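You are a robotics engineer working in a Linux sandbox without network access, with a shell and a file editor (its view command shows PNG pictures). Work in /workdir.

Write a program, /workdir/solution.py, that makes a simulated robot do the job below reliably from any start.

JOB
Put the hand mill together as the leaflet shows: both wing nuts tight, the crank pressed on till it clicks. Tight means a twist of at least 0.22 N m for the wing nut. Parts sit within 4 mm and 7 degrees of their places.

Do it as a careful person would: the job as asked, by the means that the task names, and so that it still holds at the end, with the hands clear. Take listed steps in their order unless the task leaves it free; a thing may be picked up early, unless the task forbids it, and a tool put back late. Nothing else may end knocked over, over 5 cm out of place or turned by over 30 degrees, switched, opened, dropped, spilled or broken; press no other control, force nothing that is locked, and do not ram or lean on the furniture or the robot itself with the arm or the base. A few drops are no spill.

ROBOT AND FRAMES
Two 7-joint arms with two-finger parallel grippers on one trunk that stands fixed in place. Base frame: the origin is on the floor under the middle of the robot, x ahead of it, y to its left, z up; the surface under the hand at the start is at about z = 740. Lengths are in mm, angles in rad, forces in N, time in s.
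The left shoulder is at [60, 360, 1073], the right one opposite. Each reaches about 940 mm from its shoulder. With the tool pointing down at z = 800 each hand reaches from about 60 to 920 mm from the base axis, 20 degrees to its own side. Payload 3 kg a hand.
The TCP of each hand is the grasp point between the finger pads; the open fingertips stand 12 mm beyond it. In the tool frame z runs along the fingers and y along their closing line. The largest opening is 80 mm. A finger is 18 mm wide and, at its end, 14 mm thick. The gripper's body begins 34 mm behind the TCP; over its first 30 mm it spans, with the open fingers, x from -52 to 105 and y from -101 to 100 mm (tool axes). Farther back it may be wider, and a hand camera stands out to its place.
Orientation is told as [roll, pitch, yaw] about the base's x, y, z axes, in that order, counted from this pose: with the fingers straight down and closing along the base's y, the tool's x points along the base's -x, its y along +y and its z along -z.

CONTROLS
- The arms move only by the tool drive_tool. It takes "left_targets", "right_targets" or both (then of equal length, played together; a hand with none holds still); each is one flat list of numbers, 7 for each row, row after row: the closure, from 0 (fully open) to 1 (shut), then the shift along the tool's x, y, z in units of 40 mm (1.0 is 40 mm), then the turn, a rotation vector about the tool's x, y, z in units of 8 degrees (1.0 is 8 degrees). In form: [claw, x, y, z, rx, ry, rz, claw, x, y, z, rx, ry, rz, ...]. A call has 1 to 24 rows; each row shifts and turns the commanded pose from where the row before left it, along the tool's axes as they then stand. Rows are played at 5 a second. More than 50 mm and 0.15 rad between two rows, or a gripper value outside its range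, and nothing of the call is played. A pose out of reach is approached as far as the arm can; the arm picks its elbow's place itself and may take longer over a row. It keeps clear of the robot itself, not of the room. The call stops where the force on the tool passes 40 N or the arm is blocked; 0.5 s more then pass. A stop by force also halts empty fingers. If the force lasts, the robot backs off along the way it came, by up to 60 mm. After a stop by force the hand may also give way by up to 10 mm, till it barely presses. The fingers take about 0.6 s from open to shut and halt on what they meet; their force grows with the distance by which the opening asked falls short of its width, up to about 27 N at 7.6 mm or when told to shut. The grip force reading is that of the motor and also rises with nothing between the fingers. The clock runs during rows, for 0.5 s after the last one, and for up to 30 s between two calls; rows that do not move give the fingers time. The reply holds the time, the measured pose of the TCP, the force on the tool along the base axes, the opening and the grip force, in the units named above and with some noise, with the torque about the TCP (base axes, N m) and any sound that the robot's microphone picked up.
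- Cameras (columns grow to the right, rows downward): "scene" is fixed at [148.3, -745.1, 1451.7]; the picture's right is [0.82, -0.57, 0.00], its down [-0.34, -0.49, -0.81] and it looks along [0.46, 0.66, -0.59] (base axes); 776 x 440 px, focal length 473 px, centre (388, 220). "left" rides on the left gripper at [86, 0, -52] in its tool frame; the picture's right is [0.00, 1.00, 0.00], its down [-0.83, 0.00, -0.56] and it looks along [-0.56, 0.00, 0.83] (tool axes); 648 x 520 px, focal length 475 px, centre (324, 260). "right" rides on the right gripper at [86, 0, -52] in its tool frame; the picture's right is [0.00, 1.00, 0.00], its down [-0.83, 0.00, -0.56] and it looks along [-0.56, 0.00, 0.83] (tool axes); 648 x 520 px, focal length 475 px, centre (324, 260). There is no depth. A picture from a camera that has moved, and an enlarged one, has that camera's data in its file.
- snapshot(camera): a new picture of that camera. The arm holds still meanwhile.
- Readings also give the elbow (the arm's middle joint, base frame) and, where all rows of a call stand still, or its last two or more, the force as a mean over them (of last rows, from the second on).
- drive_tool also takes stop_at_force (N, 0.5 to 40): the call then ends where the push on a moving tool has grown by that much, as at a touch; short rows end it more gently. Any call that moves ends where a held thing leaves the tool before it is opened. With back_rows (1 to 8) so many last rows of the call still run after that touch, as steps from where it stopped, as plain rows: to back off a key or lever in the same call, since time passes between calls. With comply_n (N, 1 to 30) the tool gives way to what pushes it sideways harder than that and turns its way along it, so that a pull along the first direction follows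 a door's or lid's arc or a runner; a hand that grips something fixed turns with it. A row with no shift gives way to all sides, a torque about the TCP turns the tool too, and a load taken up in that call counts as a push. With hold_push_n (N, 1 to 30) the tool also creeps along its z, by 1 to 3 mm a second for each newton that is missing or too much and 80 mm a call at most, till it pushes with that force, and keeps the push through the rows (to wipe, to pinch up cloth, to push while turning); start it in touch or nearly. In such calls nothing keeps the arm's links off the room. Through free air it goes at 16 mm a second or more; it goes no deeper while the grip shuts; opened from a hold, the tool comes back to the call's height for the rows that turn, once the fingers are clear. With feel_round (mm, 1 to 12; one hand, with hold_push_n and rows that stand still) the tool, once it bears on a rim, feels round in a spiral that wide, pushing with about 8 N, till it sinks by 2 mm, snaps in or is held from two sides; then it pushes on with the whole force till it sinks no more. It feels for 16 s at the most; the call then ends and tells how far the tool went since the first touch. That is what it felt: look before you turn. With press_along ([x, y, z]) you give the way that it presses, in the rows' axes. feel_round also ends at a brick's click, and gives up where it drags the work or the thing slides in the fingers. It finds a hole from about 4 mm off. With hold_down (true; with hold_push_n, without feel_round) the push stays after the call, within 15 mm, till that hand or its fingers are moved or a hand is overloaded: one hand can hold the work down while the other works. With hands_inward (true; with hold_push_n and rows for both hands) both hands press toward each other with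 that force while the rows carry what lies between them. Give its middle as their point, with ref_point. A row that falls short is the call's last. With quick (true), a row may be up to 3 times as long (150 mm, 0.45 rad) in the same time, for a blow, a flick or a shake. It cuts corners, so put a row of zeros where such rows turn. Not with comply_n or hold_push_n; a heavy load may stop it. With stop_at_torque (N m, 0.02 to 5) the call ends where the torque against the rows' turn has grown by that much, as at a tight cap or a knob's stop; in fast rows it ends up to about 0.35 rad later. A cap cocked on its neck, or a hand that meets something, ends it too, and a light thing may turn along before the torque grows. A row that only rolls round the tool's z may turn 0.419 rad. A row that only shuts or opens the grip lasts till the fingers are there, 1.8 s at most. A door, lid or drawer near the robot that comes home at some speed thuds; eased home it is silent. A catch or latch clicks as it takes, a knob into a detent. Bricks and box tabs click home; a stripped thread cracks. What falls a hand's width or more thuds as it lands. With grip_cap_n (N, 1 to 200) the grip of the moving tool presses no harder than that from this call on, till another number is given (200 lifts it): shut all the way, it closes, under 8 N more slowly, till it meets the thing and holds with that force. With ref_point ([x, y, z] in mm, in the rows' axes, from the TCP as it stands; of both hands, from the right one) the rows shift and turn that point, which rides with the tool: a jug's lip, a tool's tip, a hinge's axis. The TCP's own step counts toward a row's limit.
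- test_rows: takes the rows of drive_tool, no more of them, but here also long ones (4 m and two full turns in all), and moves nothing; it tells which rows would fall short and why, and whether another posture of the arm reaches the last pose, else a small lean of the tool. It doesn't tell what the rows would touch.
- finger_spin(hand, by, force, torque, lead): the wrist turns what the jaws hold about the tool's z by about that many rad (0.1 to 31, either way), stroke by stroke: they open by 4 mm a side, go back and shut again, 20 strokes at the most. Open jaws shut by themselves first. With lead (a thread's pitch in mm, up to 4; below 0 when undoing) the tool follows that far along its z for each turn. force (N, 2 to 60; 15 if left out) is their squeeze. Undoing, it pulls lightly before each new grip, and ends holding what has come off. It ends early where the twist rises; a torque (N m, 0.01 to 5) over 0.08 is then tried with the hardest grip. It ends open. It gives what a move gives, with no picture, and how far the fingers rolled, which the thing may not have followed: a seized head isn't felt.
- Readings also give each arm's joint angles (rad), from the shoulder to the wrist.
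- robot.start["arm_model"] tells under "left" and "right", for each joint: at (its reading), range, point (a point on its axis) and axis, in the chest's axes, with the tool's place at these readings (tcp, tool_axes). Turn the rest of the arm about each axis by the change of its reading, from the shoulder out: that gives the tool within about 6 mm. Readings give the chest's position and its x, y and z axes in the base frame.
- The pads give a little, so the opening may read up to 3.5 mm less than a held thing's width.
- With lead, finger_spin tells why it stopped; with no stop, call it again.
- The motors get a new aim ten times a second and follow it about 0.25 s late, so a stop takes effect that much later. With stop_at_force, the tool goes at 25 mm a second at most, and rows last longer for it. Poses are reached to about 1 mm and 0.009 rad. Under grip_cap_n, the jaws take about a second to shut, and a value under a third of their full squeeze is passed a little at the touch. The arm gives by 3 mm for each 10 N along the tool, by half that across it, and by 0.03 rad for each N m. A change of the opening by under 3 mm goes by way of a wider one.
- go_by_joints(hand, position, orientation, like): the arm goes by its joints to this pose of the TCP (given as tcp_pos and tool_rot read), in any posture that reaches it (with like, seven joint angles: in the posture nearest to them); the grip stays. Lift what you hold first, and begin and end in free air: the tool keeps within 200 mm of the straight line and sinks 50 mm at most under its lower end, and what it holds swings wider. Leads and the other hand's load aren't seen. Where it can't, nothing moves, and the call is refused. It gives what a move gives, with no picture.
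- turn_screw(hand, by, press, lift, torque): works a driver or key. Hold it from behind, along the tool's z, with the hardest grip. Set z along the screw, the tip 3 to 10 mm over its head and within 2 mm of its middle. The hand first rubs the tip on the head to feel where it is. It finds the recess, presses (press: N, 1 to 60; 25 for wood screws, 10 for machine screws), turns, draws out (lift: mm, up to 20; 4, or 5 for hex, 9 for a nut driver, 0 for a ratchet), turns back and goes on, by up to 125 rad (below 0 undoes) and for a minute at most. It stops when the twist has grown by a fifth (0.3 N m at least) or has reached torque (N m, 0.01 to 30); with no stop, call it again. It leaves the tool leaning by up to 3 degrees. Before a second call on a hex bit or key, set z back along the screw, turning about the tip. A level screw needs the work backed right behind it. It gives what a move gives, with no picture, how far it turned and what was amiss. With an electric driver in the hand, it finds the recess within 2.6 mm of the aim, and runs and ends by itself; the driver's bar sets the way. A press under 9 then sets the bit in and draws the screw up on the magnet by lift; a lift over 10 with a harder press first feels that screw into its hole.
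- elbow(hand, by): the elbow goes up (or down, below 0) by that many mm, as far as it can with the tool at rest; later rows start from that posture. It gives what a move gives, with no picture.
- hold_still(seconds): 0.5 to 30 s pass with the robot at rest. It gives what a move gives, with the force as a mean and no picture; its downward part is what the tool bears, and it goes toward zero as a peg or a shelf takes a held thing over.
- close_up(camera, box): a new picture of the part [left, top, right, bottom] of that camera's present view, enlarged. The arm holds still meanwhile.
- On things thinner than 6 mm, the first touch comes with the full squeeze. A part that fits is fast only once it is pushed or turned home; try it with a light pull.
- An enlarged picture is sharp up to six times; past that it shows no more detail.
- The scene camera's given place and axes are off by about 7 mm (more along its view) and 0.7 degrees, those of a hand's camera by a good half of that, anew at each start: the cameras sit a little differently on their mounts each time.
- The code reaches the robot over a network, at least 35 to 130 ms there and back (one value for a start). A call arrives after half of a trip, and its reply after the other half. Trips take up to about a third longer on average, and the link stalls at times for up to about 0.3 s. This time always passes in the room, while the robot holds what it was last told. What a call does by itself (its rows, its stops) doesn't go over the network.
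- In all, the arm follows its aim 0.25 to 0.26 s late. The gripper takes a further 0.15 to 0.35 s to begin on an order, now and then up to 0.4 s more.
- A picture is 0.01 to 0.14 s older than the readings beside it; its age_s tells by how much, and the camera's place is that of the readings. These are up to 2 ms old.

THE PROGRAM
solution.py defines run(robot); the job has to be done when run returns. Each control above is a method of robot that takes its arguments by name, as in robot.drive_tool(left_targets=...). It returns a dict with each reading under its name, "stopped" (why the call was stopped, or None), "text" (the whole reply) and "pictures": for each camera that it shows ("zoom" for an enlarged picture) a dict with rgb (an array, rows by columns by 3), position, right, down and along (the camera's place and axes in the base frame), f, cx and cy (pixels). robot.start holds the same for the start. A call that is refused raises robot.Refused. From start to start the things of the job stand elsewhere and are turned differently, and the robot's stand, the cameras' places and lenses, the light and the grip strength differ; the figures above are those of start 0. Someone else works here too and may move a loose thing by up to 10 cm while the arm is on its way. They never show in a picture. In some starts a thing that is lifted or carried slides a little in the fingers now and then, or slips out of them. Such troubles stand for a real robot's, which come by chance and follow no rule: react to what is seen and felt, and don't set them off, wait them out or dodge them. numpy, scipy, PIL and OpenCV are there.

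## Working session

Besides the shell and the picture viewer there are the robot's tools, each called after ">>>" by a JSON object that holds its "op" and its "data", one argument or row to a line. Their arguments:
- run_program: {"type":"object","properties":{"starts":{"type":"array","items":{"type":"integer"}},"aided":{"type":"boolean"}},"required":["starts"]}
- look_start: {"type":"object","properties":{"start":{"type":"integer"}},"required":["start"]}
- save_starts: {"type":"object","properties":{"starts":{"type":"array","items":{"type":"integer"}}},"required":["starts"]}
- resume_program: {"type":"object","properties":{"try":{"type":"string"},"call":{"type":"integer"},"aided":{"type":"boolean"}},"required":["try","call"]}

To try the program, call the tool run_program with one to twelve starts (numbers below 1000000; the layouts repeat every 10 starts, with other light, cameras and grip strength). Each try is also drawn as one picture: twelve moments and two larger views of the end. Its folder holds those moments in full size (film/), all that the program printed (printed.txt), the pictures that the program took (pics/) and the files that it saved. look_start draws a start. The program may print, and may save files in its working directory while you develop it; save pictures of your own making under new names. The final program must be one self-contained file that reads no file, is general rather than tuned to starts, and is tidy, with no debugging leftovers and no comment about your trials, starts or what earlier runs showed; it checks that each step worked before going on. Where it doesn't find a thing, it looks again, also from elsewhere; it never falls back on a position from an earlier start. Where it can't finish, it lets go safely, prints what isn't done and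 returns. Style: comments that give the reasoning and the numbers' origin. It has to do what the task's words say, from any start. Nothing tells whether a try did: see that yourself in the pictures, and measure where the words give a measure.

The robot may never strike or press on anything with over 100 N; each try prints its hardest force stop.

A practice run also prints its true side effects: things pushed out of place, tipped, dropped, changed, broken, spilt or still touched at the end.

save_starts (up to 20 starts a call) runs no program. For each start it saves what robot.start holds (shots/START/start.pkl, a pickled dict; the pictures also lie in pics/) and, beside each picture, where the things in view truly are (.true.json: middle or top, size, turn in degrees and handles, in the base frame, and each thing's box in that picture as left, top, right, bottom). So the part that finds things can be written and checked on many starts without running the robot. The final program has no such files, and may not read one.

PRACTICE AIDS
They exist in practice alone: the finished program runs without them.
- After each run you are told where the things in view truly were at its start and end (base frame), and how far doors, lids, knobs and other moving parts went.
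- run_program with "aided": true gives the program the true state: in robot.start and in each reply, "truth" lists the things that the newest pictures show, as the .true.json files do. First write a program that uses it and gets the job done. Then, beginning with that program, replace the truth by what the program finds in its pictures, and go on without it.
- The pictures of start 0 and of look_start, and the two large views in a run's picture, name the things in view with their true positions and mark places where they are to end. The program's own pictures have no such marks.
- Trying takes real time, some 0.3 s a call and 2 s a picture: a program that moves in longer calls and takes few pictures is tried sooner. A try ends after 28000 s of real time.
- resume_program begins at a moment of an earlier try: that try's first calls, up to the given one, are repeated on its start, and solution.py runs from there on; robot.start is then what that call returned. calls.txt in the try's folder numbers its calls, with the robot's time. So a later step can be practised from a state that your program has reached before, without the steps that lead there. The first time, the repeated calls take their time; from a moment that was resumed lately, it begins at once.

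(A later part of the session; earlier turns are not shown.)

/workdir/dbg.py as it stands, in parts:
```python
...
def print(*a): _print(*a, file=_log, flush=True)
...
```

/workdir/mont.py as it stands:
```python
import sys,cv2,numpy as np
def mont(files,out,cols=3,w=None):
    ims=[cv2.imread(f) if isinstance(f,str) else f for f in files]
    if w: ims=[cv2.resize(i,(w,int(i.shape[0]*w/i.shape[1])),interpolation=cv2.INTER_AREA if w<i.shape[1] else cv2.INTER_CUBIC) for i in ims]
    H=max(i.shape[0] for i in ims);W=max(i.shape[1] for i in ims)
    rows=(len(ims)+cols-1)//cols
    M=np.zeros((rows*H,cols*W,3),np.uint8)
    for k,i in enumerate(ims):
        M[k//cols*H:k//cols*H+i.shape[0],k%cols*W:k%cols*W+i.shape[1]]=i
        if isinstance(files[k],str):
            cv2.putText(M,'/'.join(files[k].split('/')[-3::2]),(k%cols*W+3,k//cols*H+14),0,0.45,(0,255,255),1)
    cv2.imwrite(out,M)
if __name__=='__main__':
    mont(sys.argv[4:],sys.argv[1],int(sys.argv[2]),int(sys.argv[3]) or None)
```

```bash
cd /workdir && grep -h "LOST\|STOP" runs/028*/log.txt | cut -c1-210 | head -60
```

```text
[ 147 #118] LOST bridge [684.4  24.9 750.7] [([683.0, 22.0, 750.0], 90, 132.0)]
[ 159 #126] LOST bridge [683.3  19.9 750.9] [([683.0, 22.0, 750.0], 90, 132.0)]
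[ 172 #134] LOST bridge [683.7  20.1 750.9] [([683.0, 22.0, 750.0], 90, 132.0)]
[ 184 #142] LOST bridge [683.1  19.9 750.8] [([683.0, 22.0, 750.0], 90, 132.0)]
     [ 271 #212] STOP None ['heard: thud'] [-0.1  0.  -0.3] [636.4  43.7 863.6] 48.1
     [ 305 #234] STOP None ['heard: thud'] [1.1 1.3 0.8] [ 649.2 -230.8 1036.7] 14.7
     [ 336 #261] STOP None ['heard: thud'] [0.  0.  0.1] [ 745.  -337.7  887.5] 35.8
     [  94 #75] STOP None ['heard: thud'] [-1.1  0.3  0. ] [683.  -23.  965.4] 19.0
     [ 127 #99] STOP None ['heard: thud'] [ 0.2 -1.   0.9] [640.1 -52.2 913.2] 19.0
[ 144 #111] LOST bridge [649.   -4.4 750.4] [([635.0, 11.0, 750.0], 90, 81.0)]
[ 159 #122] LOST bridge [635.7  11.4 750.3] [([635.0, 11.0, 750.0], 90, 81.0)]
[ 174 #133] LOST bridge [635.6  10.  750. ] [([635.0, 11.0, 750.0], 90, 81.0)]
[ 189 #144] LOST bridge [635.5  10.2 750.1] [([635.0, 11.0, 750.0], 90, 81.0)]
     [ 313 #232] STOP None ['heard: thud'] [ 0.  -0.5  0. ] [ 745.4 -337.6  885.1] 35.6
     [ 123 #102] STOP None ['heard: thud'] [ 0.1 -0.2  0. ] [684.8  99.9 923.5] 18.9
     [ 152 #125] STOP None ['heard: thud'] [0.4 0.1 0.3] [613.8  71.5 886.8] 31.3
     [ 190 #150] STOP None ['heard: thud'] [-0.4  1.  -0.4] [589.6  59.1 879.7] 26.3
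     [ 225 #176] STOP None ['heard: thud'] [-0.1 -0.6 -0.4] [650.6 102.9 880.6] 47.8
     [ 261 #201] STOP None ['heard: thud'] [0.3 0.3 0.1] [ 648.3 -130.8 1035.5] 14.7
     [  94 #79] STOP None ['heard: thud'] [ 0.   0.3 -0.2] [636.3  25.  913.6] 19.2
     [ 182 #154] STOP None ['heard: thud'] [-0.5 -0.6  0. ] [736.9 157.4 850.1] 26.1
     [ 246 #204] STOP None ['heard: thud'] [-0.2  0.   0. ] [ 681.6 -178.7 1036.1] 14.8
     [ 273 #228] STOP None ['heard: thud'] [ 0.  -0.2 -0.6] [ 746.1 -235.5  885.7] 35.7
     [  91 #79] STOP None ['heard: thud, thud'] [ 0.3 -0.2 -0.5] [659.9 -46.6 965.8] 19.1
     [  93 #80] STOP None ['heard: thud'] [ 0.3 -0.1 -0.6] [660.  -46.6 965.8] 19.1
     [ 151 #125] STOP None ['heard: thud'] [0.  0.1 0.5] [578.7 -18.6 884.6] 31.3
     [ 188 #154] STOP None ['heard: thud'] [ 1.  -0.2  0.4] [592.5 -32.3 873.8] 25.7
     [ 290 #230] STOP None ['heard: thud'] [-0.3  0.  -0.3] [ 649.1 -240.7 1037. ] 14.4
     [ 315 #252] STOP None ['heard: thud'] [ 0.9 -0.5  0.6] [ 744.4 -344.5  876.4] 35.1
     [  89 #75] STOP None ['heard: thud'] [ 0.2 -0.5  1. ] [772.  142.4 965.2] 18.5
     [ 117 #99] STOP None ['heard: thud'] [-0.5  0.6 -0.2] [758.4 101.1 966.5] 18.9
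     [ 147 #123] STOP None ['heard: thud'] [ 1.   0.5 -0.2] [588.4  13.3 888.1] 31.2
     [ 179 #150] STOP None ['heard: thud'] [ 0.2  0.  -0.4] [657.6 234.1 879.6] 26.0
     [ 209 #176] STOP None ['heard: thud'] [-0.2 -0.1 -0.1] [742.5 118.8 849. ] 25.8
     [ 241 #202] STOP None ['heard: thud'] [-0.4  0.  -0.5] [634.3  95.6 865.8] 48.0
     [ 274 #228] STOP None ['heard: thud'] [0.7 0.  0.3] [ 787.8 -296.2  968.5] 14.6
     [ 293 #167] STOP None ['heard: thud'] [-0.5  0.  -0.4] [871.4 201.7 969.5] 19.0
     [ 327 #195] STOP None ['heard: thud'] [-0.3  0.6 -0.3] [697.5   3.8 922.3] 18.7
     [ 439 #283] STOP None ['heard: thud'] [ 0.2 -0.8  0. ] [699.9  53.8 882.8] 47.9
     [  86 #71] STOP None ['heard: thud'] [ 0.5 -0.4 -0.6] [635.8  23.6 916.4] 19.0
     [ 116 #99] STOP None ['heard: thud'] [-0.3 -0.2  0.1] [769.7 199.7 921.7] 18.9
     [ 265 #219] STOP None ['heard: thud'] [ 1.3 -0.3  0.3] [ 744.3 -246.2  879.4] 35.6
     [ 283 #160] STOP None ['heard: thud'] [0.1 0.3 0.5] [728.3  86.2 963.1] 19.0
     [ 341 #206] STOP None ['heard: thud'] [ 0.   0.5 -0.1] [589.2  12.9 884.3] 31.5
     [ 434 #286] STOP None ['heard: thud'] [ 0.1  0.2 -0.7] [656.7 111.  859.3] 47.9
     [ 469 #314] STOP None ['heard: thud'] [1.2 0.2 0.1] [ 819.3 -347.5  965.7] 15.4
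     [ 129 #113] STOP None ['heard: thud'] [0.8 0.  0.2] [588.4 174.  867.3] 30.8
     [ 231 #197] STOP None ['heard: thud'] [ 1.  -0.1 -1.5] [ 648.3  -31.4 1035.9] 16.0
     [ 287 #160] STOP None ['heard: thud'] [-1.1 -0.2  0.5] [697.8   0.1 963.8] 19.0
[ 337 #198] LOST bridge [684.4  26.2 750.6] [([676.0, 20.0, 750.0], 90, 73.0)]
[ 350 #206] LOST bridge [676.7  19.3 750.7] [([676.0, 20.0, 750.0], 90, 73.0)]
[ 362 #214] LOST bridge [676.5  19.1 750.9] [([676.0, 20.0, 750.0], 90, 73.0)]
[ 375 #222] LOST bridge [676.4  19.  750.9] [([676.0, 20.0, 750.0], 90, 73.0)]
     [ 506 #317] STOP None ['heard: thud'] [-0.3  0.   0.6] [ 650.3 -230.  1036.4] 13.5
     [ 508 #318] STOP None ['heard: thud'] [ 0.1 -0.5  0.6] [ 650.3 -230.  1036.4] 13.5
     [ 536 #344] STOP None ['heard: thud'] [-0.3  0.7  0.2] [ 743.2 -344.5  878.7] 35.9
     [ 137 #109] STOP None ['heard: thud'] [-0.4  0.  -0.2] [640.7 -52.6 914. ] 18.8
     [ 167 #132] STOP None ['heard: thud'] [-0.2  0.2  0. ] [587.5  -2.5 845.5] 31.0
     [ 209 #163] STOP None ['heard: thud'] [-0.9 -0.1 -0.3] [765.6 156.  879.8] 26.2
```

```bash
cd /workdir && grep -h "\] no " runs/02[789]*/log.txt | sed 's/.*\] no //' | awk '{$NF=""; print}' | sort | uniq -c | awk '{printf "%s; ", $0}' | tr -s ' '; echo; grep -h "\] saw " runs/02[789]*/log.txt | grep -o "saw [a-z]* \|s[01]\.[0-9][0-9]" | paste - - | sort -k2,2 -k3,3n | awk '{a[$2]=a[$2]" "$3} END{for(k in a) print k, substr(a[k],1,100)}'; tail -22 runs/029_start55/log.txt | cut -c1-220
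```

```text
 1 bridge s0.61 ; 2 bridge s0.69 ; 2 bridge s0.71 ; 3 bridge s0.72 ; 1 bridge s0.78 ; 1 bridge s0.87 ; 1 bridge s0.95 ; 1 bridge s0.96 ; 1 bridge s1.05 ; 2 bridge s1.07 ; 1 crank s0.29 ; 1 eared plate s1.02 ; 1 eared plate s1.03 ; 7 eared plate s1.04 ; 9 eared plate s1.05 ; 5 eared plate s1.06 ; 1 eared plate s1.08 ; 1 hopper s0.24 ; 1 hopper s0.61 ; 1 hubbed plate s0.48 ; 1 hubbed plate s0.53 ; 1 hubbed plate s0.59 ; 1 hubbed plate s0.61 ; 1 hubbed plate s0.62 ; 1 hubbed plate s0.63 ; 1 hubbed plate s0.77 ; 1 hubbed plate s0.79 ; 1 hubbed plate s0.94 ; 8 wing nut s0.00 ; 1 wing nut s0.30 ; 1 wing nut s0.36 ; 1 wing nut s0.69 ; 1 wing nut s0.75 ; 1 wing nut s0.76 ; 1 wing nut s0.78 ; 1 wing nut s0.81 ; 2 wing nut s0.83 ; 2 wing nut s0.84 ; 1 wing nut s0.90 ; 2 wing nut s1.06 ; 1 wing nut s1.13 ; 
hubbed  s1.34 s1.35 s1.35 s1.44 s1.45 s1.45 s1.47 s1.50 s1.52 s1.54 s1.57 s1.60 s1.60 s1.60 s1.61 s1.61 s1.
hopper  s1.36 s1.45 s1.48 s1.49 s1.51 s1.53 s1.53 s1.55 s1.55 s1.55 s1.56 s1.57 s1.58 s1.58 s1.58 s1.59 s1.
eared  s1.46 s1.50 s1.66 s1.68 s1.68 s1.70 s1.70 s1.72 s1.72 s1.72 s1.73 s1.74 s1.74 s1.74 s1.74 s1.74 s1.
auger  s1.29 s1.40 s1.41 s1.49 s1.55 s1.58 s1.58 s1.59 s1.60 s1.60 s1.61 s1.62 s1.62 s1.63 s1.63 s1.63 s1.
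wing  s1.16 s1.16 s1.24 s1.40 s1.46 s1.46 s1.48 s1.51 s1.53 s1.53 s1.55 s1.56 s1.57 s1.57 s1.58 s1.58 s1.
crank  s1.31 s1.40 s1.41 s1.41 s1.42 s1.42 s1.44 s1.44 s1.44 s1.44 s1.44 s1.45 s1.46 s1.46 s1.47 s1.47 s1.
bridge  s1.15 s1.16 s1.16 s1.17 s1.18 s1.18 s1.18 s1.19 s1.19 s1.21 s1.23 s1.30 s1.40 s1.40 s1.41 s1.42 s1.
mill  s1.38 s1.38 s1.43 s1.47 s1.47 s1.48 s1.50 s1.51 s1.53 s1.53 s1.56 s1.56 s1.56 s1.56 s1.58 s1.58 s1.
Trying again: the hopper lies where it cannot be gripped.
[1152 #855] pick hopper False 79.9 
[1153 #857] pick hopper False 79.9 
[1154 #859] pick hopper False 79.9 
Trying again: the hopper lies where it cannot be gripped.
[1154 #859] pick hopper False 79.9 
[1156 #861] pick hopper False 79.9 
[1157 #863] pick hopper False 79.9 
Trying again: the hopper lies where it cannot be gripped.
[1159 #867] pick hopper False 79.9 
[1160 #869] pick hopper False 79.9 
[1161 #871] pick hopper False 79.9 
Trying again: the hopper lies where it cannot be gripped.
[1161 #871] pick hopper False 79.9 
[1162 #873] pick hopper False 79.9 
[1163 #875] pick hopper False 79.9 
Trying again: the hopper lies where it cannot be gripped.
[1165 #879] pick hopper False 79.9 
[1166 #881] pick hopper False 79.9 
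[1167 #883] pick hopper False 79.9 
Stopped: the hopper lies where it cannot be gripped.
Not done: hopper
```

```bash
cd /workdir && grep -n "wing" runs/029_start52/log.txt | head -30 | cut -c1-220; grep -A14 "pick wing" runs/029_start52/log.txt | head -40 | cut -c1-220
```

```text
7:[  65 #56] survey leaflet [1072   26  874]; block [ 842 -411  751]; rack [912 310 752]; auger [611 301 758]; eared plate [911 277 787]; hubbed plate [910 351 786]; bridge [747  61 750]; wing nut [594 107 750]; wing nut
8:[  72 #62] saw wing nut [717.1 132.4 750.2] s1.66  err[ 0.1 -0.6 -0.8] tilt0 2
9:[  86 #76] pick wing nut True 13.3 8
10:[  86 #80] LET SLIP wing nut [718.3, 152.9, 770.4] 2.1
11:[  91 #81]  held wing nut e0.76 e0.81  slide [-2.6 -2.4  2.8] [-148.9  195.7   20.1] rel [  11.2  135.8 -126.2] [ 939.7 1337.3 1569.4]  err[ 3.  -2.7 12.3] tilt4 [3]
13:[ 104 #92]  held wing nut e0.81  slide [-2.1 -2.   2.5] [-67.5 210.6  -0.2] rel [ -18.7  166.4 -106.2] [1185.3 1415.  1301.1]  err[ 5.4 -2.3 11.3] tilt14 [4]
15:[ 110 #98]  held wing nut e0.80  slide [-2.5 -2.2  0.9] [-56.7 242.7 -20.9] rel [  20.1  203.7 -104.1] [ 558.2 1907.3 1880.5]  err[ 3.2  1.  11.6] tilt9 [5]
17:[ 117 #104]  held wing nut e0.83  slide [-1.9 -2.9  1.1] [-10.  314.1 -87.2] rel [  20.9  164.9 -106.1] [1083.5 1463.7 1329.3]  err[ 2.6 -1.3 10.5] tilt10 [6]
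19:[ 127 #115]  held wing nut e0.82  slide [-1.  -3.1  3.1] [-59.2 320.1 -83.8] rel [ -17.9  165.2 -105.3] [ 593.1 1826.4 1926.8]  err[ 4.1  1.8 10.3] tilt10 [7]
21:[ 137 #126]  held wing nut e0.81  slide [-1.  -4.4  2.2] [  17.1  321.  -102.3] rel [  19.8  245.1 -107. ] [1179.  1407.2 1307. ]  err[ 4.7 -1.6  9.6] tilt11 [8]
23:[ 148 #137]  held wing nut e0.81  slide [-0.1 -4.9  3.2] [-21.5 331.1 -89.9] rel [  19.9  166.5 -104.8] [ 587.8 1834.5 1923.2]  err[3.9 3.2 8.9] tilt8 [9]
25:[ 160 #148]  held wing nut e0.81  slide [ 0.5 -3.9  4.4] [-45.2 334.1 -70.3] rel [  23.4  205.  -104.5] [1430.7  725.3  783.6]  err[ 4.2 -4.9 10.1] tilt9 [10]
27:[ 170 #159]  held wing nut e0.82  slide [ 1.7 -3.3  6.3] [-116.1  338.8  -33.2] rel [  61.8  165.3 -104.9] [1107.7 1259.5 1398.5]  err[7.4 1.1 9.7] tilt10 [11]
29:[ 181 #170]  held wing nut e0.85  slide [ 2.  -2.9  7.1] [-163.5  344.   -26.3] rel [  20.5  247.  -104.6] [ 591.4 1825.6 1923.5]  err[5.4 6.7 9. ] tilt14 [12]
31:[ 192 #180]  held wing nut e0.82  slide [ 2.3 -2.8  7.4] [-160.3  345.9  -22.7] rel [ -18.8  166.1 -106.6] [1447.3  747.9  765.9]  err[ 7.4 -5.9  9.9] tilt17 [13]
33:[ 204 #191]  held wing nut e0.86  slide [ 3.1 -3.4  7.9] [-167.2  342.   -21.4] rel [  20.9  204.1 -105.5] [1509.8 -486.9 -471.3]  err[-5.9 -8.7  8.1] tilt17 [14]
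35:[ 217 #202]  held wing nut e0.82  slide [ 2.7 -3.2  8.2] [-173.8  353.9  -29.5] rel [ -20.5  203.8 -106.3] [1118.3 1345.3 1343.9]  err[10.7  2.   8.2] tilt18 [15]
37:[ 227 #212]  held wing nut e0.83  slide [ 2.2 -3.5  8.5] [-172.7  364.6  -44.6] rel [  59.9  165.  -104.3] [ 591.1 1880.1 1867.2]  err[7.  8.3 7.4] tilt19 [16]
39:[ 238 #221]  held wing nut e0.85  slide [ 3.2 -3.2  9.2] [-170.6  361.6  -15.3] rel [  20.1  166.  -104.8] [1453.4  722.1  781.4]  err[ 9.1 -7.1  7.8] tilt19 [17]
41:[ 250 #232]  held wing nut e0.84  slide [ 3.6 -3.8  9.5] [-163.9  349.5   -8.6] rel [ -20.   164.4 -105.2] [1521.  -501.4 -471.5]  err[-7.  -9.6  7.3] tilt19 [18]
43:[ 262 #240]  held wing nut e0.87  slide [ 2.7 -4.5  8.7] [-211.2  355.6   -3.9] rel [ -20.   202.4 -106.1] [ 585.1 1824.4 1918.3]  err[5.9 8.1 6.4] tilt18 [19]
45:[ 271 #247]  held wing nut e0.82  slide [ 3.  -2.9  9.2] [-238.2  368.1   23.7] rel [  20.2  244.7 -104.6] [1428.2  721.7  794.2]  err[ 8.9 -7.2  7.1] tilt22 [20]
47:[ 280 #254]  held wing nut e0.86  slide [ 3.9 -4.1  9.1] [-155.9  352.8   32.6] rel [  21.3  165.1 -105.6] [1578.2 -535.2 -448.3]  err[ -7.2 -10.2   6.1] tilt24 [21]
49:[ 293 #265]  held wing nut e0.82  slide [ 3.8 -4.6 10.1] [-158.4  369.3   33.5] rel [  61.6  205.3 -105.5] [1129.4 1334.9 1361.4]  err[12.7  2.4  6.2] tilt20 [22]
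51:Trying again: there is no place to put the wing nut down.
52:[ 305 #278]  held wing nut e0.66 e0.85  slide [ 4.9 -0.6 12.9] [-340.7  363.9   63.7] rel [  22.8  204.4 -101.7] [1002. 1194. 1434.]  err[14.1  2.2  8.8] tilt21 [23]
54:[ 314 #287]  held wing nut e0.36 e0.85  slide [  2.7 -12.3  11. ] [-328.6  319.9   27.7] rel [  17.5  200.3 -114.4] [ 599.  1866.2 1812.1]  err[ 6.5  6.9 -3.8] tilt32 [24]
57:[ 333 #299] saw wing nut [724.6 214.4 751.4] s1.16  err[5.6 7.4 0.4] tilt0 25
58:[ 334 #302] saw wing nut [720.4 207.8 751.6] s1.67  err[1.4 0.8 0.6] tilt0 26
59:[ 344 #311] pick wing nut True 14.1 0
[  86 #76] pick wing nut True 13.3 8
[  86 #80] LET SLIP wing nut [718.3, 152.9, 770.4] 2.1
[  91 #81]  held wing nut e0.76 e0.81  slide [-2.6 -2.4  2.8] [-148.9  195.7   20.1] rel [  11.2  135.8 -126.2] [ 939.7 1337.3 1569.4]  err[ 3.  -2.7 12.3] tilt4 [3]
[ 101 #88]    touch left left [ -0.6  -0.4 -16.8] F [ 0.4 -0.1  0. ] w 2.1
[ 104 #92]  held wing nut e0.81  slide [-2.1 -2.   2.5] [-67.5 210.6  -0.2] rel [ -18.7  166.4 -106.2] [1185.3 1415.  1301.1]  err[ 5.4 -2.3 11.3] tilt14 [4]
[ 106 #94]    touch left left [  0.7   1.6 -17.1] F [-0.2 -0.6 -0.2] w 2.1
[ 110 #98]  held wing nut e0.80  slide [-2.5 -2.2  0.9] [-56.7 242.7 -20.9] rel [  20.1  203.7 -104.1] [ 558.2 1907.3 1880.5]  err[ 3.2  1.  11.6] tilt9 [5]
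[ 113 #100]    touch left left [  0.2   0.6 -16.7] F [-0.1 -1.1 -0.1] w 2.1
[ 117 #104]  held wing nut e0.83  slide [-1.9 -2.9  1.1] [-10.  314.1 -87.2] rel [  20.9  164.9 -106.1] [1083.5 1463.7 1329.3]  err[ 2.6 -1.3 10.5] tilt10 [6]
[ 123 #111]    touch left left [ -0.6   0.  -15.8] F [-0.2 -0.4  0.1] w 2.1
[ 127 #115]  held wing nut e0.82  slide [-1.  -3.1  3.1] [-59.2 320.1 -83.8] rel [ -17.9  165.2 -105.3] [ 593.1 1826.4 1926.8]  err[ 4.1  1.8 10.3] tilt10 [7]
[ 134 #122]    touch left left [ -0.1   0.  -15.9] F [-0.1  0.7  0.2] w 2.1
[ 137 #126]  held wing nut e0.81  slide [-1.  -4.4  2.2] [  17.1  321.  -102.3] rel [  19.8  245.1 -107. ] [1179.  1407.2 1307. ]  err[ 4.7 -1.6  9.6] tilt11 [8]
[ 144 #133]    touch left left [ -0.2  -0.7 -14.5] F [-0.3 -0.4  0.4] w 2.1
[ 148 #137]  held wing nut e0.81  slide [-0.1 -4.9  3.2] [-21.5 331.1 -89.9] rel [  19.9  166.5 -104.8] [ 587.8 1834.5 1923.2]  err[3.9 3.2 8.9] tilt8 [9]
--
[ 344 #311] pick wing nut True 14.1 0
[ 346 #314]  held wing nut e0.88  slide [-0.6 -0.1 -0.8] [-21.8  -3.3 -10.3] rel [  20.6  204.6 -105. ] [ 522.5 1915.2 1919. ]  err[ 0.6 -0.2 -0.3] tilt0 [27]
[ 351 #318]    touch left left [-0.5  0.9 -3.8] F [ 0.1  0.5 -0.6] w 14.1
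[ 354 #320] put down
[ 359 #324] saw auger [611.7 302.5 758. ] s1.63  err[ 0.7  0.5 -0. ] tilt90 28
[ 370 #334] pick auger True 35.9 1
[ 377 #341]  held auger e0.79  slide [ 0.1 -0.7 -1.6] [ 4.5 -6.1 -1. ] rel [  1.2 148.4   0.6] [-0.4 -4.5 -2.4]  err[0.5 0.4 0.6] tilt90 [29, 30]
[ 382 #348]  held auger e0.79  slide [ 0.1 -0.3 -1.8] [ 5.6 -6.1 -1.9] rel [ -0.1 142.3  -0.1] [-0.3 -2.7 -4. ]  err[ 0.4  0.4 -0.1] tilt90 [31, 32]
[ 386 #356] LET SLIP auger [650.3, 9.8, 881.2] 36.0
[ 401 #360]  held auger e0.81 e0.82  slide [-0.   0.8  3.9] [-73.   -9.8  -3.8] rel [ -0.3 137.3   2.5] [-75.   -1.6  -3.3]  err[0.2 0.1 0.3] tilt86 [33, 34]
[ 407 #368]  held auger e0.81  slide [0.2 0.8 3.7] [-72.1  -8.7  -1.6] rel [ -0.3 142.7   0.1] [ 4.  -0.3 -1.2]  err[-0.  -0.2 -0.5] tilt90 [35, 36]
[ 418 #375] on auger [30.3  0.7  4.1]
[ 430 #383]    touch left left [ 0.4 -5.1  0. ] F [-0.1  1.3 -0.9] w 0.0
[ 432 #385] pushed auger [0.1 0.  0. ]
[ 432 #387]  inspect auger e0.80  [1.3 0.2 5.5]  err[0.3 1.3 0.8] tilt90 [37, 38]
```

```bash
cd /workdir && grep -n "hopper" runs/029_start55/log.txt | head -12 | cut -c1-220; grep -n "hopper" runs/029_start54/log.txt | head -12 | cut -c1-220; ls runs/029_start55 | grep exhop; ls runs/029_start55/film | tail -3
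```

```text
7:[  74 #63] survey leaflet [1004 -211  874]; block [ 842 -459  750]; rack [908 268 754]; auger [581 255 759]; eared plate [910 232 788]; hubbed plate [911 303 787]; bridge [709  74 750]; wing nut [686 338 751]; wing nut
101:[1099 #816] saw hopper [ 787.1 -241.1  783.5] s1.49  err[1.1 0.9 1.5] tilt0 67
102:[1112 #829] pick hopper True 2.3 0
104:[1121 #837] LET SLIP hopper [617.3, -304.4, 1053.8] 0.0
105:[1128 #837] LOST hopper [ 616.6 -252.6 1007.9] [([576.0, -152.0, 772.0], 65, 57.0)]
106:Trying again: the hopper slipped out of the fingers.
107:[1141 #847] examine hopper True s1.40 e0.57  [ 576.8 -150.4  771.9] tilt 64  err[ 0.8  1.6 -0.1] tilt65 [68, 69, 70]
108:[1141 #847] pick hopper False 79.9 
109:[1146 #849] pick hopper False 79.9 
110:[1150 #851] pick hopper False 79.9 
111:Trying again: the hopper lies where it cannot be gripped.
112:[1152 #855] pick hopper False 79.9 
7:[  72 #62] survey leaflet [ 953 -207  874]; block [ 842 -510  750]; rack [911 212 752]; auger [608 233 758]; eared plate [911 178 787]; hubbed plate [911 252 787]; bridge [629  -1 750]; wing nut [659  81 751]; wing nut
8:[  78 #68] saw hopper [ 654.5 -334.1  783.2] s1.76  err[1.5 0.9 1.2] tilt0 2
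9:Trying again: the fingers did not get hold of the hopper.
10:[  96 #87] no hopper s0.24 3
11:[  96 #87] LOST hopper [ 654.5 -334.1  783.2] [([587.0, -317.0, 773.0], 64, -111.0)]
12:[ 109 #97] examine hopper True s1.66 e0.68  [ 586.5 -316.8  773.3] tilt 64  err[-0.5  0.2  0.3] tilt64 [4, 5, 6]
13:[ 120 #101] saw hopper [ 585.9 -315.4  772.2] s1.58  err[-1.1  1.6 -0.8] tilt64 7
14:[ 132 #111] pick hopper True 2.3 0
16:[ 138 #120]  held hopper e0.80 e0.80  slide [-0.4 -0.5  3.1] [-1.8 17.7 11.2] rel [ -21.2 -113.6  518.8] [-1178.   1125.7  -212.3]  err[-0.9  3.   0.4] tilt65 [8]
17:[ 141 #126] LET SLIP hopper [632.9, -619.6, 845.6] 0.1
18:[ 145 #126] LOST hopper [ 612.1 -659.5  795.7] [([625.0, -655.0, 772.0], 65, -176.0)]
19:Trying again: the hopper slipped out of the fingers.
d068_exhopper.jpg
d069_exhopper.jpg
d070_exhopper.jpg
09_843s.png
10_1038s.png
11_1169s.png
```

```bash
cd /workdir && head -30 runs/029_start54/log.txt | cut -c1-260; sed -n 60,90p runs/029_start54/calls.txt; ls runs/029_start54/pics | head -40 | tr '\n' ' '; ls runs/029_start54/film
```

```text
[   0 #0] saw mill [ 658.2 -148.   835.4] s1.51  1
slips {3: 4.048802942087381, 5: 17.431829822948878, 7: 11.374522065381603}
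      reach: left hand would fall short: (row 4: the arm is stretched; short by 10.0 mm and 0.105 rad; no clear posture rea
[  46 #41]    touch left left [-0.5 -0.4 -9.4] F [ 0.4 -0.8  1.1] w 0.1
[  49 #43] felt 1.4 -> 880.2
[  49 #43] mill [ 650.4 -129.7  880.2] [ 1.8 -0.3  1.5] e0.81 [array([ 2.8,  0.2,  4.1, -2.8,  2.2, -2.2]), array([-4.1, -3.4, -4.7,  6.4, -7.9, -2.6])]
[  72 #62] survey leaflet [ 953 -207  874]; block [ 842 -510  750]; rack [911 212 752]; auger [608 233 758]; eared plate [911 178 787]; hubbed plate [911 252 787]; bridge [629  -1 750]; wing nut [659  81 751]; wing nut [739 299 751]; crank [ 670 -486  752]; ho
[  78 #68] saw hopper [ 654.5 -334.1  783.2] s1.76  err[1.5 0.9 1.2] tilt0 2
Trying again: the fingers did not get hold of the hopper.
[  96 #87] no hopper s0.24 3
[  96 #87] LOST hopper [ 654.5 -334.1  783.2] [([587.0, -317.0, 773.0], 64, -111.0)]
[ 109 #97] examine hopper True s1.66 e0.68  [ 586.5 -316.8  773.3] tilt 64  err[-0.5  0.2  0.3] tilt64 [4, 5, 6]
[ 120 #101] saw hopper [ 585.9 -315.4  772.2] s1.58  err[-1.1  1.6 -0.8] tilt64 7
[ 132 #111] pick hopper True 2.3 0
      reach: right hand would fall short: (row 15: joint 2, 5 at its end (1 is at the shoulder); short by 19.0 mm and 0.017
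[ 138 #120]  held hopper e0.80 e0.80  slide [-0.4 -0.5  3.1] [-1.8 17.7 11.2] rel [ -21.2 -113.6  518.8] [-1178.   1125.7  -212.3]  err[-0.9  3.   0.4] tilt65 [8]
[ 141 #126] LET SLIP hopper [632.9, -619.6, 845.6] 0.1
[ 145 #126] LOST hopper [ 612.1 -659.5  795.7] [([625.0, -655.0, 772.0], 65, -176.0)]
Trying again: the hopper slipped out of the fingers.
[ 164 #140] examine hopper True s1.50 e0.61  [ 626.3 -653.4  772.2] tilt 65  err[1.3 1.6 0.2] tilt65 [9, 10, 11]
[ 172 #144] saw auger [609.  233.1 758.3] s1.60  err[0.  0.1 0.3] tilt90 12
[ 183 #154] pick auger True 35.9 1
[ 191 #161]  held auger e0.83 e0.83  slide [  0.3   0.6 -10. ] [75.8 -2.1 -1.7] rel [ -1.7 147.6 -10.4] [ 76.9  -6.9 -10.6]  err[0.4 0.6 0.4] tilt94 [13, 14]
[ 198 #169]  held auger e0.81  slide [  0.3   0.5 -10. ] [74.3 -1.9 -1.2] rel [  0.5 141.   -0. ] [-1.5 -3.4  2. ]  err[0.6 0.3 0.2] tilt90 [15, 16]
[ 206 #175]    touch left left [ -0.5 -50.2   0.7] F [-0.5  0.3 -2.9] w 35.9
[ 210 #178]  held auger e0.81  slide [-0.5  0.5 -9.9] [74.7  0.1 -1.9] rel [ -0.4 138.3   0.8] [-0.1  1.3 -0.1]  err[0.8 0.6 0.2] tilt90 [17, 18]
[ 218 #184]    touch left left [ -0.4 -50.8   1. ] F [ 0.8  1.  -3.6] w 35.9
[ 221 #187]  held auger e0.80  slide [ 0.   0.3 -9.9] [72.6 -1.2 -0.4] rel [  0.9 137.2   0.5] [-2.2 -0.   1.5]  err[0.1 0.5 0.7] tilt90 [19, 20]
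[ 225 #193]  held auger e0.81  slide [ 0.4  0.4 -9.8] [73.8 -2.3 -0.9] rel [  0.6 141.9   0.4] [-1.  -1.1  1. ]  err[ 0.7  0.2 -0.4] tilt90 [21, 22]
[ 233 #199]    touch left left [  0.7 -49.9   0.5] F [ 0.3 -0.6 -4.1] w 35.9
60 69.2 s test_rows
61 71.5 s drive_tool
62 71.6 s snapshot
63 72.3 s test_rows
64 74.5 s drive_tool
65 76.1 s drive_tool
66 76.2 s test_rows
67 78.4 s drive_tool
68 78.4 s snapshot
69 79.9 s drive_tool
70 80.7 s drive_tool
71 81.5 s drive_tool
72 82.2 s drive_tool
73 83.1 s drive_tool
74 85.1 s drive_tool
75 85.9 s drive_tool
76 86.6 s drive_tool
77 87.4 s drive_tool
78 88.2 s drive_tool
79 89.0 s drive_tool
80 90.2 s drive_tool
81 91.2 s drive_tool
82 93.1 s drive_tool
83 93.4 s test_rows
84 94.1 s drive_tool
85 94.7 s test_rows
86 95.6 s drive_tool
87 95.7 s snapshot
88 97.4 s drive_tool
89 97.4 s test_rows
90 99.2 s drive_tool
000_left.json 000_left.png 000_right.json 000_right.png 000_scene.json 000_scene.png 005_right.json 005_right.png 009_right.json 009_right.png 013_right.json 013_right.png 016_right.json 016_right.png 019_right.json 019_right.png 027_left.json 027_left.png 030_left.json 030_left.png 034_left.json 034_left.png 037_left.json 037_left.png 056_right.json 056_right.png 060_right.json 060_right.png 066_left.json 066_left.png 069_left.json 069_left.png 073_left.json 073_left.png 080_right.json 080_right.png 102_right.json 102_right.png 106_right.json 106_right.png 00_0s.png
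01_42s.png
02_65s.png
03_101s.png
04_145s.png
05_206s.png
06_259s.png
07_358s.png
08_495s.png
09_646s.png
10_720s.png
11_844s.png
```

```bash
cd /workdir && python3 mont.py v/m.png 3 520 runs/029_start55/d068_exhopper.jpg runs/029_start55/d069_exhopper.jpg runs/029_start55/d070_exhopper.jpg runs/029_start54/d002_hopper.jpg runs/029_start54/d003_nohopper.jpg runs/029_start54/d004_exhopper.jpg
```

```text
(no output)
```

View /workdir/v/m.png

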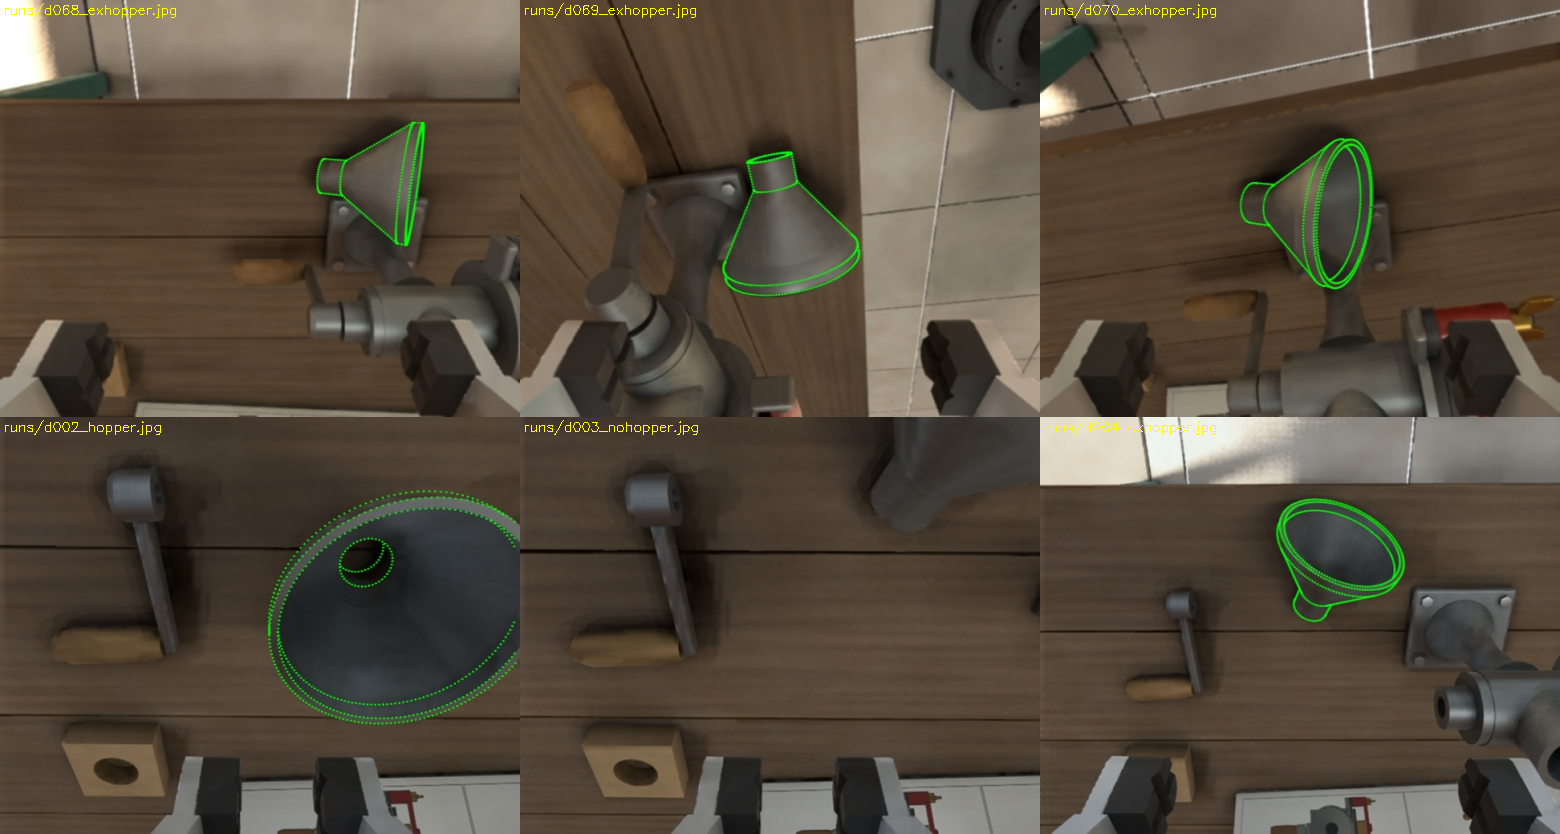

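```bash
cd /workdir && sed -n 7p runs/029_start54/log.txt; cat > solution.py <<'E'
import numpy as np
def run(robot):
    s=robot.start
    print({k:s[k] for k in s if k.startswith('right') or k=='time_s'})
    r=robot.snapshot(camera='right')
    print([(t['name'],t['centre'],t['tilt']) for t in r.get('truth',[]) if 'hopper' in t['name']])
    r=robot.snapshot(camera='scene')
    print([(t['name'],t['centre'],t['tilt']) for t in r.get('truth',[]) if 'hopper' in t['name']])
E
```

```text
[  72 #62] survey leaflet [ 953 -207  874]; block [ 842 -510  750]; rack [911 212 752]; auger [608 233 758]; eared plate [911 178 787]; hubbed plate [911 252 787]; bridge [629  -1 750]; wing nut [659  81 751]; wing nut [739 299 751]; crank [ 670 -486  752]; hopper [ 654 -335  783]
```

>>> {"op": "resume_program", "data": {
  "try": "029_start54",
  "call": 79,
  "aided": true
}}

```text
start 54: the program ran to its end; ended at 89 s after 2 calls; force stops 0; side effects: none; picture: runs/030_start54/film.png
truly, at the start (base frame, mm): mill auger middle [609.0, 233.0, 758.0], turned 0.0 degrees; eared grinding plate middle [910.0, 178.0, 787.0], turned 0.0 degrees; hubbed grinding plate middle [910.0, 253.0, 786.0], turned 121.0 degrees; mill bridge middle [629.0, -1.0, 750.0], turned 81.0 degrees; mill hopper middle [653.0, -335.0, 782.0], turned 161.0 degrees; wing nut middle [658.0, 82.0, 751.0], turned -88.0 degrees; wing nut middle [739.0, 298.0, 751.0], turned 163.0 degrees; mill crank middle [668.0, -486.0, 752.0], turned -177.0 degrees; leaflet middle [962.0, -207.0, 873.0], turned -87.0 degrees
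truly, at the end (base frame, mm): mill auger middle [609.0, 233.0, 758.0], turned 0.0 degrees; eared grinding plate middle [910.0, 178.0, 787.0], turned 0.0 degrees; hubbed grinding plate middle [910.0, 253.0, 786.0], turned 121.0 degrees; mill bridge middle [629.0, -1.0, 750.0], turned 81.0 degrees; mill hopper middle [587.0, -317.0, 773.0], turned -111.0 degrees; wing nut middle [658.0, 82.0, 751.0], turned -88.0 degrees; wing nut middle [739.0, 298.0, 751.0], turned 163.0 degrees; mill crank middle [668.0, -486.0, 752.0], turned -177.0 degrees; leaflet middle [962.0, -207.0, 873.0], turned -87.0 degrees
{'time_s': 89.0, 'right_tcp_pos': [654.3, -386.2, 828.0], 'right_tool_rot': [0.0, -0.007, -0.002], 'right_force': [-0.3, -0.5, -0.4], 'right_torque': [0.01, 0.0, 0.02], 'right_opening': 20.2, 'right_grasp_force': 0.0, 'right_joint angles': [0.01, 0.506, -0.054, 2.053, 0.049, 0.576, -0.075], 'right_elbow': [283.8, -359.8, 1312.2], "right joints allow a turn about the tool's z of": [2.793, -4.189]}
[('mill hopper', [587.0, -317.0, 773.0], 64)]
[('mill hopper', [587.0, -317.0, 773.0], 64)]
```

>>> {"op": "resume_program", "data": {
  "try": "029_start54",
  "call": 73,
  "aided": true
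}}

```text
start 54: the program ran to its end; ended at 83 s after 2 calls; force stops 0; side effects: none; picture: runs/031_start54/film.png
truly, at the start (base frame, mm): mill auger middle [609.0, 233.0, 758.0], turned 0.0 degrees; eared grinding plate middle [910.0, 178.0, 787.0], turned 0.0 degrees; hubbed grinding plate middle [910.0, 253.0, 786.0], turned 121.0 degrees; mill bridge middle [629.0, -1.0, 750.0], turned 81.0 degrees; mill hopper middle [653.0, -335.0, 782.0], turned 161.0 degrees; wing nut middle [658.0, 82.0, 751.0], turned -88.0 degrees; wing nut middle [739.0, 298.0, 751.0], turned 163.0 degrees; mill crank middle [668.0, -486.0, 752.0], turned -177.0 degrees; leaflet middle [962.0, -207.0, 873.0], turned -87.0 degrees
truly, at the end (base frame, mm): mill auger middle [609.0, 233.0, 758.0], turned 0.0 degrees; eared grinding plate middle [910.0, 178.0, 787.0], turned 0.0 degrees; hubbed grinding plate middle [910.0, 253.0, 786.0], turned 121.0 degrees; mill bridge middle [629.0, -1.0, 750.0], turned 81.0 degrees; mill hopper middle [587.0, -317.0, 773.0], turned -111.0 degrees; wing nut middle [658.0, 82.0, 751.0], turned -88.0 degrees; wing nut middle [739.0, 298.0, 751.0], turned 163.0 degrees; mill crank middle [668.0, -486.0, 752.0], turned -177.0 degrees; leaflet middle [962.0, -207.0, 873.0], turned -87.0 degrees
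{'time_s': 83.1, 'right_tcp_pos': [654.4, -386.2, 863.7], 'right_tool_rot': [0.0, -0.007, -0.002], 'right_force': [-0.4, -0.3, -0.2], 'right_torque': [0.0, 0.01, 0.03], 'right_opening': 20.2, 'right_grasp_force': 0.0, 'right_joint angles': [0.016, 0.433, -0.061, 2.059, 0.042, 0.644, -0.07], 'right_elbow': [265.8, -359.8, 1328.2], "right joints allow a turn about the tool's z of": [2.793, -4.189]}
[('mill hopper', [587.0, -317.0, 773.0], 64)]
[('mill hopper', [587.0, -317.0, 773.0], 64)]
```

>>> {"op": "resume_program", "data": {
  "try": "029_start54",
  "call": 69,
  "aided": true
}}

```text
start 54: the program ran to its end; ended at 80 s after 2 calls; force stops 0; side effects: none; picture: runs/032_start54/film.png
truly, at the start (base frame, mm): mill auger middle [609.0, 233.0, 758.0], turned 0.0 degrees; eared grinding plate middle [910.0, 178.0, 787.0], turned 0.0 degrees; hubbed grinding plate middle [910.0, 253.0, 786.0], turned 121.0 degrees; mill bridge middle [629.0, -1.0, 750.0], turned 81.0 degrees; mill hopper middle [653.0, -335.0, 782.0], turned 161.0 degrees; wing nut middle [658.0, 82.0, 751.0], turned -88.0 degrees; wing nut middle [739.0, 298.0, 751.0], turned 163.0 degrees; mill crank middle [668.0, -486.0, 752.0], turned -177.0 degrees; leaflet middle [962.0, -207.0, 873.0], turned -87.0 degrees
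truly, at the end (base frame, mm): mill auger middle [609.0, 233.0, 758.0], turned 0.0 degrees; eared grinding plate middle [910.0, 178.0, 787.0], turned 0.0 degrees; hubbed grinding plate middle [910.0, 253.0, 786.0], turned 121.0 degrees; mill bridge middle [629.0, -1.0, 750.0], turned 81.0 degrees; mill hopper middle [600.0, -387.0, 773.0], turned 149.0 degrees; wing nut middle [658.0, 82.0, 751.0], turned -88.0 degrees; wing nut middle [739.0, 298.0, 751.0], turned 163.0 degrees; mill crank middle [668.0, -486.0, 752.0], turned -177.0 degrees; leaflet middle [962.0, -207.0, 873.0], turned -87.0 degrees
{'time_s': 79.9, 'right_tcp_pos': [653.2, -385.6, 863.2], 'right_tool_rot': [0.002, -0.009, -0.004], 'right_force': [-0.5, -0.5, -0.3], 'right_torque': [0.01, -0.01, 0.02], 'right_opening': 20.2, 'right_grasp_force': 0.0, 'right_joint angles': [0.014, 0.431, -0.058, 2.063, 0.045, 0.641, -0.072], 'right_elbow': [265.8, -359.8, 1329.2], "right joints allow a turn about the tool's z of": [2.793, -4.189]}
[('mill hopper', [604.0, -392.0, 773.0], 64)]
[('mill hopper', [601.0, -388.0, 773.0], 64)]
```

```bash
cd /workdir && sed -n 30,62p runs/029_start54/log.txt | cut -c1-220; grep -h "held auger" runs/02[789]*/log.txt | awk '{print}' | grep -o "slide \[[^]]*\] \[[^]]*\]" | tr -s ' ' | awk 'NR%2==1' | tr '\n' ';' | cut -c1-2500
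```

```text
[ 233 #199]    touch left left [  0.7 -49.9   0.5] F [ 0.3 -0.6 -4.1] w 35.9
[ 236 #202]  held auger e0.80  slide [ 0.1  0.1 -9.2] [69.2 -1.6 -0.9] rel [  0.6 137.    0.8] [-5.7 -0.4  1. ]  err[0.7 0.3 0.7] tilt90 [23, 24]
[ 247 #209] on auger [32.   1.   1.7]
[ 258 #216]    touch left left [-1.  -4.9  1.2] F [0.3 1.3 0. ] w 0.1
[ 261 #218] pushed auger [0. 0. 0.]
[ 261 #220]  inspect auger e0.79  [0.3 0.2 3.9]  err[0.5 0.6 0.6] tilt90 [25, 26]
[ 261 #220] == DONE auger real 308
[ 266 #224] saw eared plate [909.5 178.5 787.4] s1.77  err[-0.5  0.5  0.4] tilt90 27
[ 277 #233] pick eared plate True 7.2 0
[ 282 #237]  held eared plate e0.84  slide [0.8 0.5 0.5] [ 3.4 -2.6  6. ] rel [-1.6 76.7  0.3] [ 7.  -0.3 -2.1]  err[ 0.7  0.5 -0.4] tilt90 [28, 29]
[ 287 #245]  held eared plate e0.83  slide [0.9 0.6 0.5] [ 2.2 -4.6  3.2] rel [-0.5 68.9  0.3] [-3.4 -4.2 -3.5]  err[ 0.7  0.7 -0.4] tilt90 [30, 31]
[ 294 #251] on eared plate [35.6  0.6  4.5]
[ 313 #264] pushed eared plate [0. 0. 0.]
[ 313 #266]  inspect eared plate e0.79  [-0.1  1.1  1.5]  err[ 0.4 -0.3  0.1] tilt90 [32, 33]
[ 313 #266] == DONE eared plate real 366
[ 319 #270] saw hubbed plate [910.2 248.5 786.3] s1.34  err[ 0.2 -4.5  0.3] tilt90 34
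[ 333 #284] pick hubbed plate True 7.6 0
[ 340 #289]  held hubbed plate e0.86  slide [ 0.6 -0.8 -1.3] [2.8 3.5 0.4] rel [-5.  45.8  7.9] [-8.1 -7.2  5.1]  err[0.2 0.  1.1] tilt91 [35, 36]
[ 346 #297]  held hubbed plate e0.86  slide [ 1.4  0.2 -0.8] [  2.  -14.3   0. ] rel [ 1.9 37.7  1.1] [  1.6 -17.   -3.2]  err[ 0.2 -0.   0.4] tilt90 [37, 38]
[ 351 #305]  held hubbed plate e0.86  slide [ 1.1  0.1 -0.6] [  0.5 -10.3   2.6] rel [ 0.2 32.2 -0.5] [0.2 1.  4.3]  err[ 0.5  0.5 -0.2] tilt90 [39, 40]
[ 357 #311] on hubbed plate [16.9  0.5  4.3]
[ 370 #318]    touch left left [-0.6 -4.7  0.1] F [-0.1  0.9  0.2] w 0.0
[ 372 #320] pushed hubbed plate [0. 0. 0.]
[ 372 #322]  inspect hubbed plate e0.84  [-0.2  1.8  5. ]  err[0.7 0.1 0.4] tilt90 [41, 42]
[ 372 #322] == DONE hubbed plate real 448
[ 377 #326] saw bridge [629.2  -1.5 749.9] s1.45  err[ 0.2 -0.5 -0.1] tilt90 43
[ 388 #336] pick bridge True 19.3 0
     [ 388 #339] STOP None ['heard: thud'] [0.8 0.5 0.4] [591.2 -37.7 885.8] 29.1
[ 388 #340] LET SLIP bridge [591.2, -37.7, 885.9] 0.0
[ 394 #340] LOST bridge [651.  -34.2 881. ] [([648.0, -49.0, 750.0], 90, 119.0)]
Trying again: the bridge slipped out of the fingers.
[ 409 #350] examine bridge True s1.67 e0.72  [647.7 -49.4 749.7] tilt 90  err[-0.3 -0.4 -0.3] tilt90 [44, 45, 46]
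[ 418 #354] saw bridge [647.6 -49.  749.9] s1.44  err[-0.4 -0.  -0.1] tilt90 47
slide [ 0.8 1.2 -0.3] [ 6. -2.4 4.2];slide [ 0.8 1.1 -0.6] [ 7.1 -2.4 4.8];slide [ 0.6 0.1 -0.8] [ 5.2 -2.2 6.2];slide [ 1.1 -0.8 -0.2] [2.5 1.9 2.7];slide [-0.1 -0.3 -0.2] [ 1.2 -0.1 1. ];slide [ 1. -1.2 -0.5] [ 4.1 -0. 4.6];slide [-0.4 -0.7 -0.2] [-2.1 -2.4 -3.4];slide [0.2 0.3 0.9] [-6.3 -1.9 -4.2];slide [-0.7 -0.5 -1.1] [ 1.9 1.9 -0.3];slide [ 0.2 -2.2 -1.2] [11.2 1.3 4. ];slide [-0.2 -1.8 -0.7] [ 3.1 0.4 -4.8];slide [ 0.1 -0.7 -1.6] [ 4.5 -6.1 -1. ];slide [-0. 0.8 3.9] [-73. -9.8 -3.8];slide [ 0.9 -0.1 -0.4] [-2. 1.7 5.6];slide [ 0.8 -0.1 -0.4] [-3.4 2.1 6.4];slide [ 0.3 0.5 -10. ] [74.3 -1.9 -1.2];slide [ 0. 0.3 -9.9] [72.6 -1.2 -0.4];slide [ 0.1 0.1 -9.2] [69.2 -1.6 -0.9];slide [ 0.9 -0.1 0.5] [-2.2 -0.5 8.4];slide [-0.1 0.1 0.1] [-3.3 -1.5 4.5];slide [0.6 0.2 0.2] [-4.8 2.2 0.4];slide [-0.3 0.7 0.4] [-5.1 3.1 -0.5];slide [ 0.4 -1.2 1.1] [-6.3 -0.9 -3.1];slide [-0.4 0.6 -0.9] [ 4.3 -2.7 -0.3];slide [ 0.6 -1.2 -1.8] [6.3 0.3 8.4];slide [-0.1 4.1 0.3] [-52.1 7.2 2. ];
```

```bash
cd /workdir && head -16 runs/029_start59/log.txt | cut -c1-330; grep -h "examine wing" runs/029*/log.txt | cut -c1-200; grep -h "LOST wing" runs/02[789]*/log.txt | cut -c1-200
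```

```text
[   0 #0] saw mill [649.5  44.3 837.8] s1.61  1
slips {1: 5.685633085152378, 2: 8.01428736353122, 4: 19.12399159658204}
[  47 #41]    touch left left [ 0.  -0.1 -9.8] F [-0.4 -0.8  0.2] w 0.0
[  50 #43] felt 1.8 -> 880.3
[  50 #43] mill [650.1  70.7 880.3] [3.7 0.5 0.4] e0.81 [array([-5. , -1.4, -5.7,  4.3, -0.1, -6.1]), array([ 2.6, -0.6,  3. ,  0.4,  0.3,  1. ])]
[  74 #62] survey leaflet [1067  102  874]; block [ 840 -309  750]; rack [913 413 752]; auger [591 399 759]; eared plate [912 379 788]; hubbed plate [910 453 787]; bridge [634 252 750]; wing nut [646 120 751]; wing nut [821 315 751]; crank [ 609 -291  753]; hopper [ 723 -115  783]
[  76 #64] pick wing nut False 79.9 
[  78 #66] pick wing nut False 79.8 
Trying again: the wing nut lies where it cannot be gripped.
[  80 #68] pick wing nut False 79.9 
[  82 #70] pick wing nut False 79.8 
Trying again: the wing nut lies where it cannot be gripped.
[  85 #76] pick wing nut False 79.9 
[  86 #78] pick wing nut False 79.8 
Trying again: the wing nut lies where it cannot be gripped.
[  88 #80] pick wing nut False 79.9 
[ 813 #624] examine wing nut True s1.65 e0.73  [708.2 -78.8 750.6] tilt 2  err[ 1.2  0.2 -0.4] tilt0 [64, 65, 66]
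[ 333 #302] examine wing nut True s1.62 e0.72  [640.5 -32.7 751. ] tilt 0  err[ 0.5  0.3 -0. ] tilt0 [39, 40, 41]
[ 119 #97] examine wing nut True s1.74 e0.75  [690.3 300.  750.5] tilt 1  err[ 1.3 -0.  -0.5] tilt0 [4, 5, 6]
[ 677 #517] examine wing nut True s1.76 e0.76  [710.2  16.2 751.3] tilt 1  err[0.2 1.2 0.3] tilt0 [47, 48, 49]
[ 321 #280] LOST wing nut [671.9 305.1 750.9] [([842.0, 361.0, 751.0], 0, -107.0), ([720.0, 278.0, 751.0], 0, -133.0)]
[  73 #61] LOST wing nut [682.   85.4 751. ] [([699.0, 86.0, 751.0], 0, 160.0), ([794.0, 376.0, 751.0], 0, 69.0)]
[ 638 #460] LOST wing nut [795.3 376.2 750.9] [([590.0, 26.0, 880.0], 90, -180.0), ([794.0, 376.0, 751.0], 0, 69.0)]
[ 303 #270] LOST wing nut [658.8  81.4 751.1] [([693.0, 43.0, 751.0], 0, -112.0), ([739.0, 298.0, 751.0], 0, 163.0)]
[  92 #80] LOST wing nut [769.4 239.  785.9] [([774.0, 236.0, 753.0], 27, 71.0), ([820.0, 315.0, 751.0], 0, -98.0)]
[ 304 #268] LOST wing nut [770.2 230.7 750.7] [([828.0, 197.0, 751.0], 0, 73.0), ([820.0, 315.0, 751.0], 0, -98.0)]
[ 342 #306] LOST wing nut [590.7 142.3 880.1] [([633.0, 93.0, 747.0], 90, 142.0), ([820.0, 315.0, 751.0], 0, -98.0)]
[ 797 #614] LOST wing nut [710.3 -49.4 880.4] [([590.0, -74.0, 880.0], 90, -180.0), ([707.0, -79.0, 751.0], 0, 94.0)]
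[ 318 #292] LOST wing nut [639.9  -7.2 880.3] [([814.0, 117.0, 751.0], 0, 159.0), ([640.0, -33.0, 751.0], 0, 91.0)]
[ 103 #87] LOST wing nut [690.1 300.5 777.3] [([767.0, 403.0, 751.0], 0, -113.0), ([689.0, 300.0, 751.0], 0, -116.0)]
[ 663 #504] LOST wing nut [709.4  49.5 881. ] [([710.0, 15.0, 751.0], 0, -98.0), ([590.0, 26.0, 880.0], 90, -180.0)]
```

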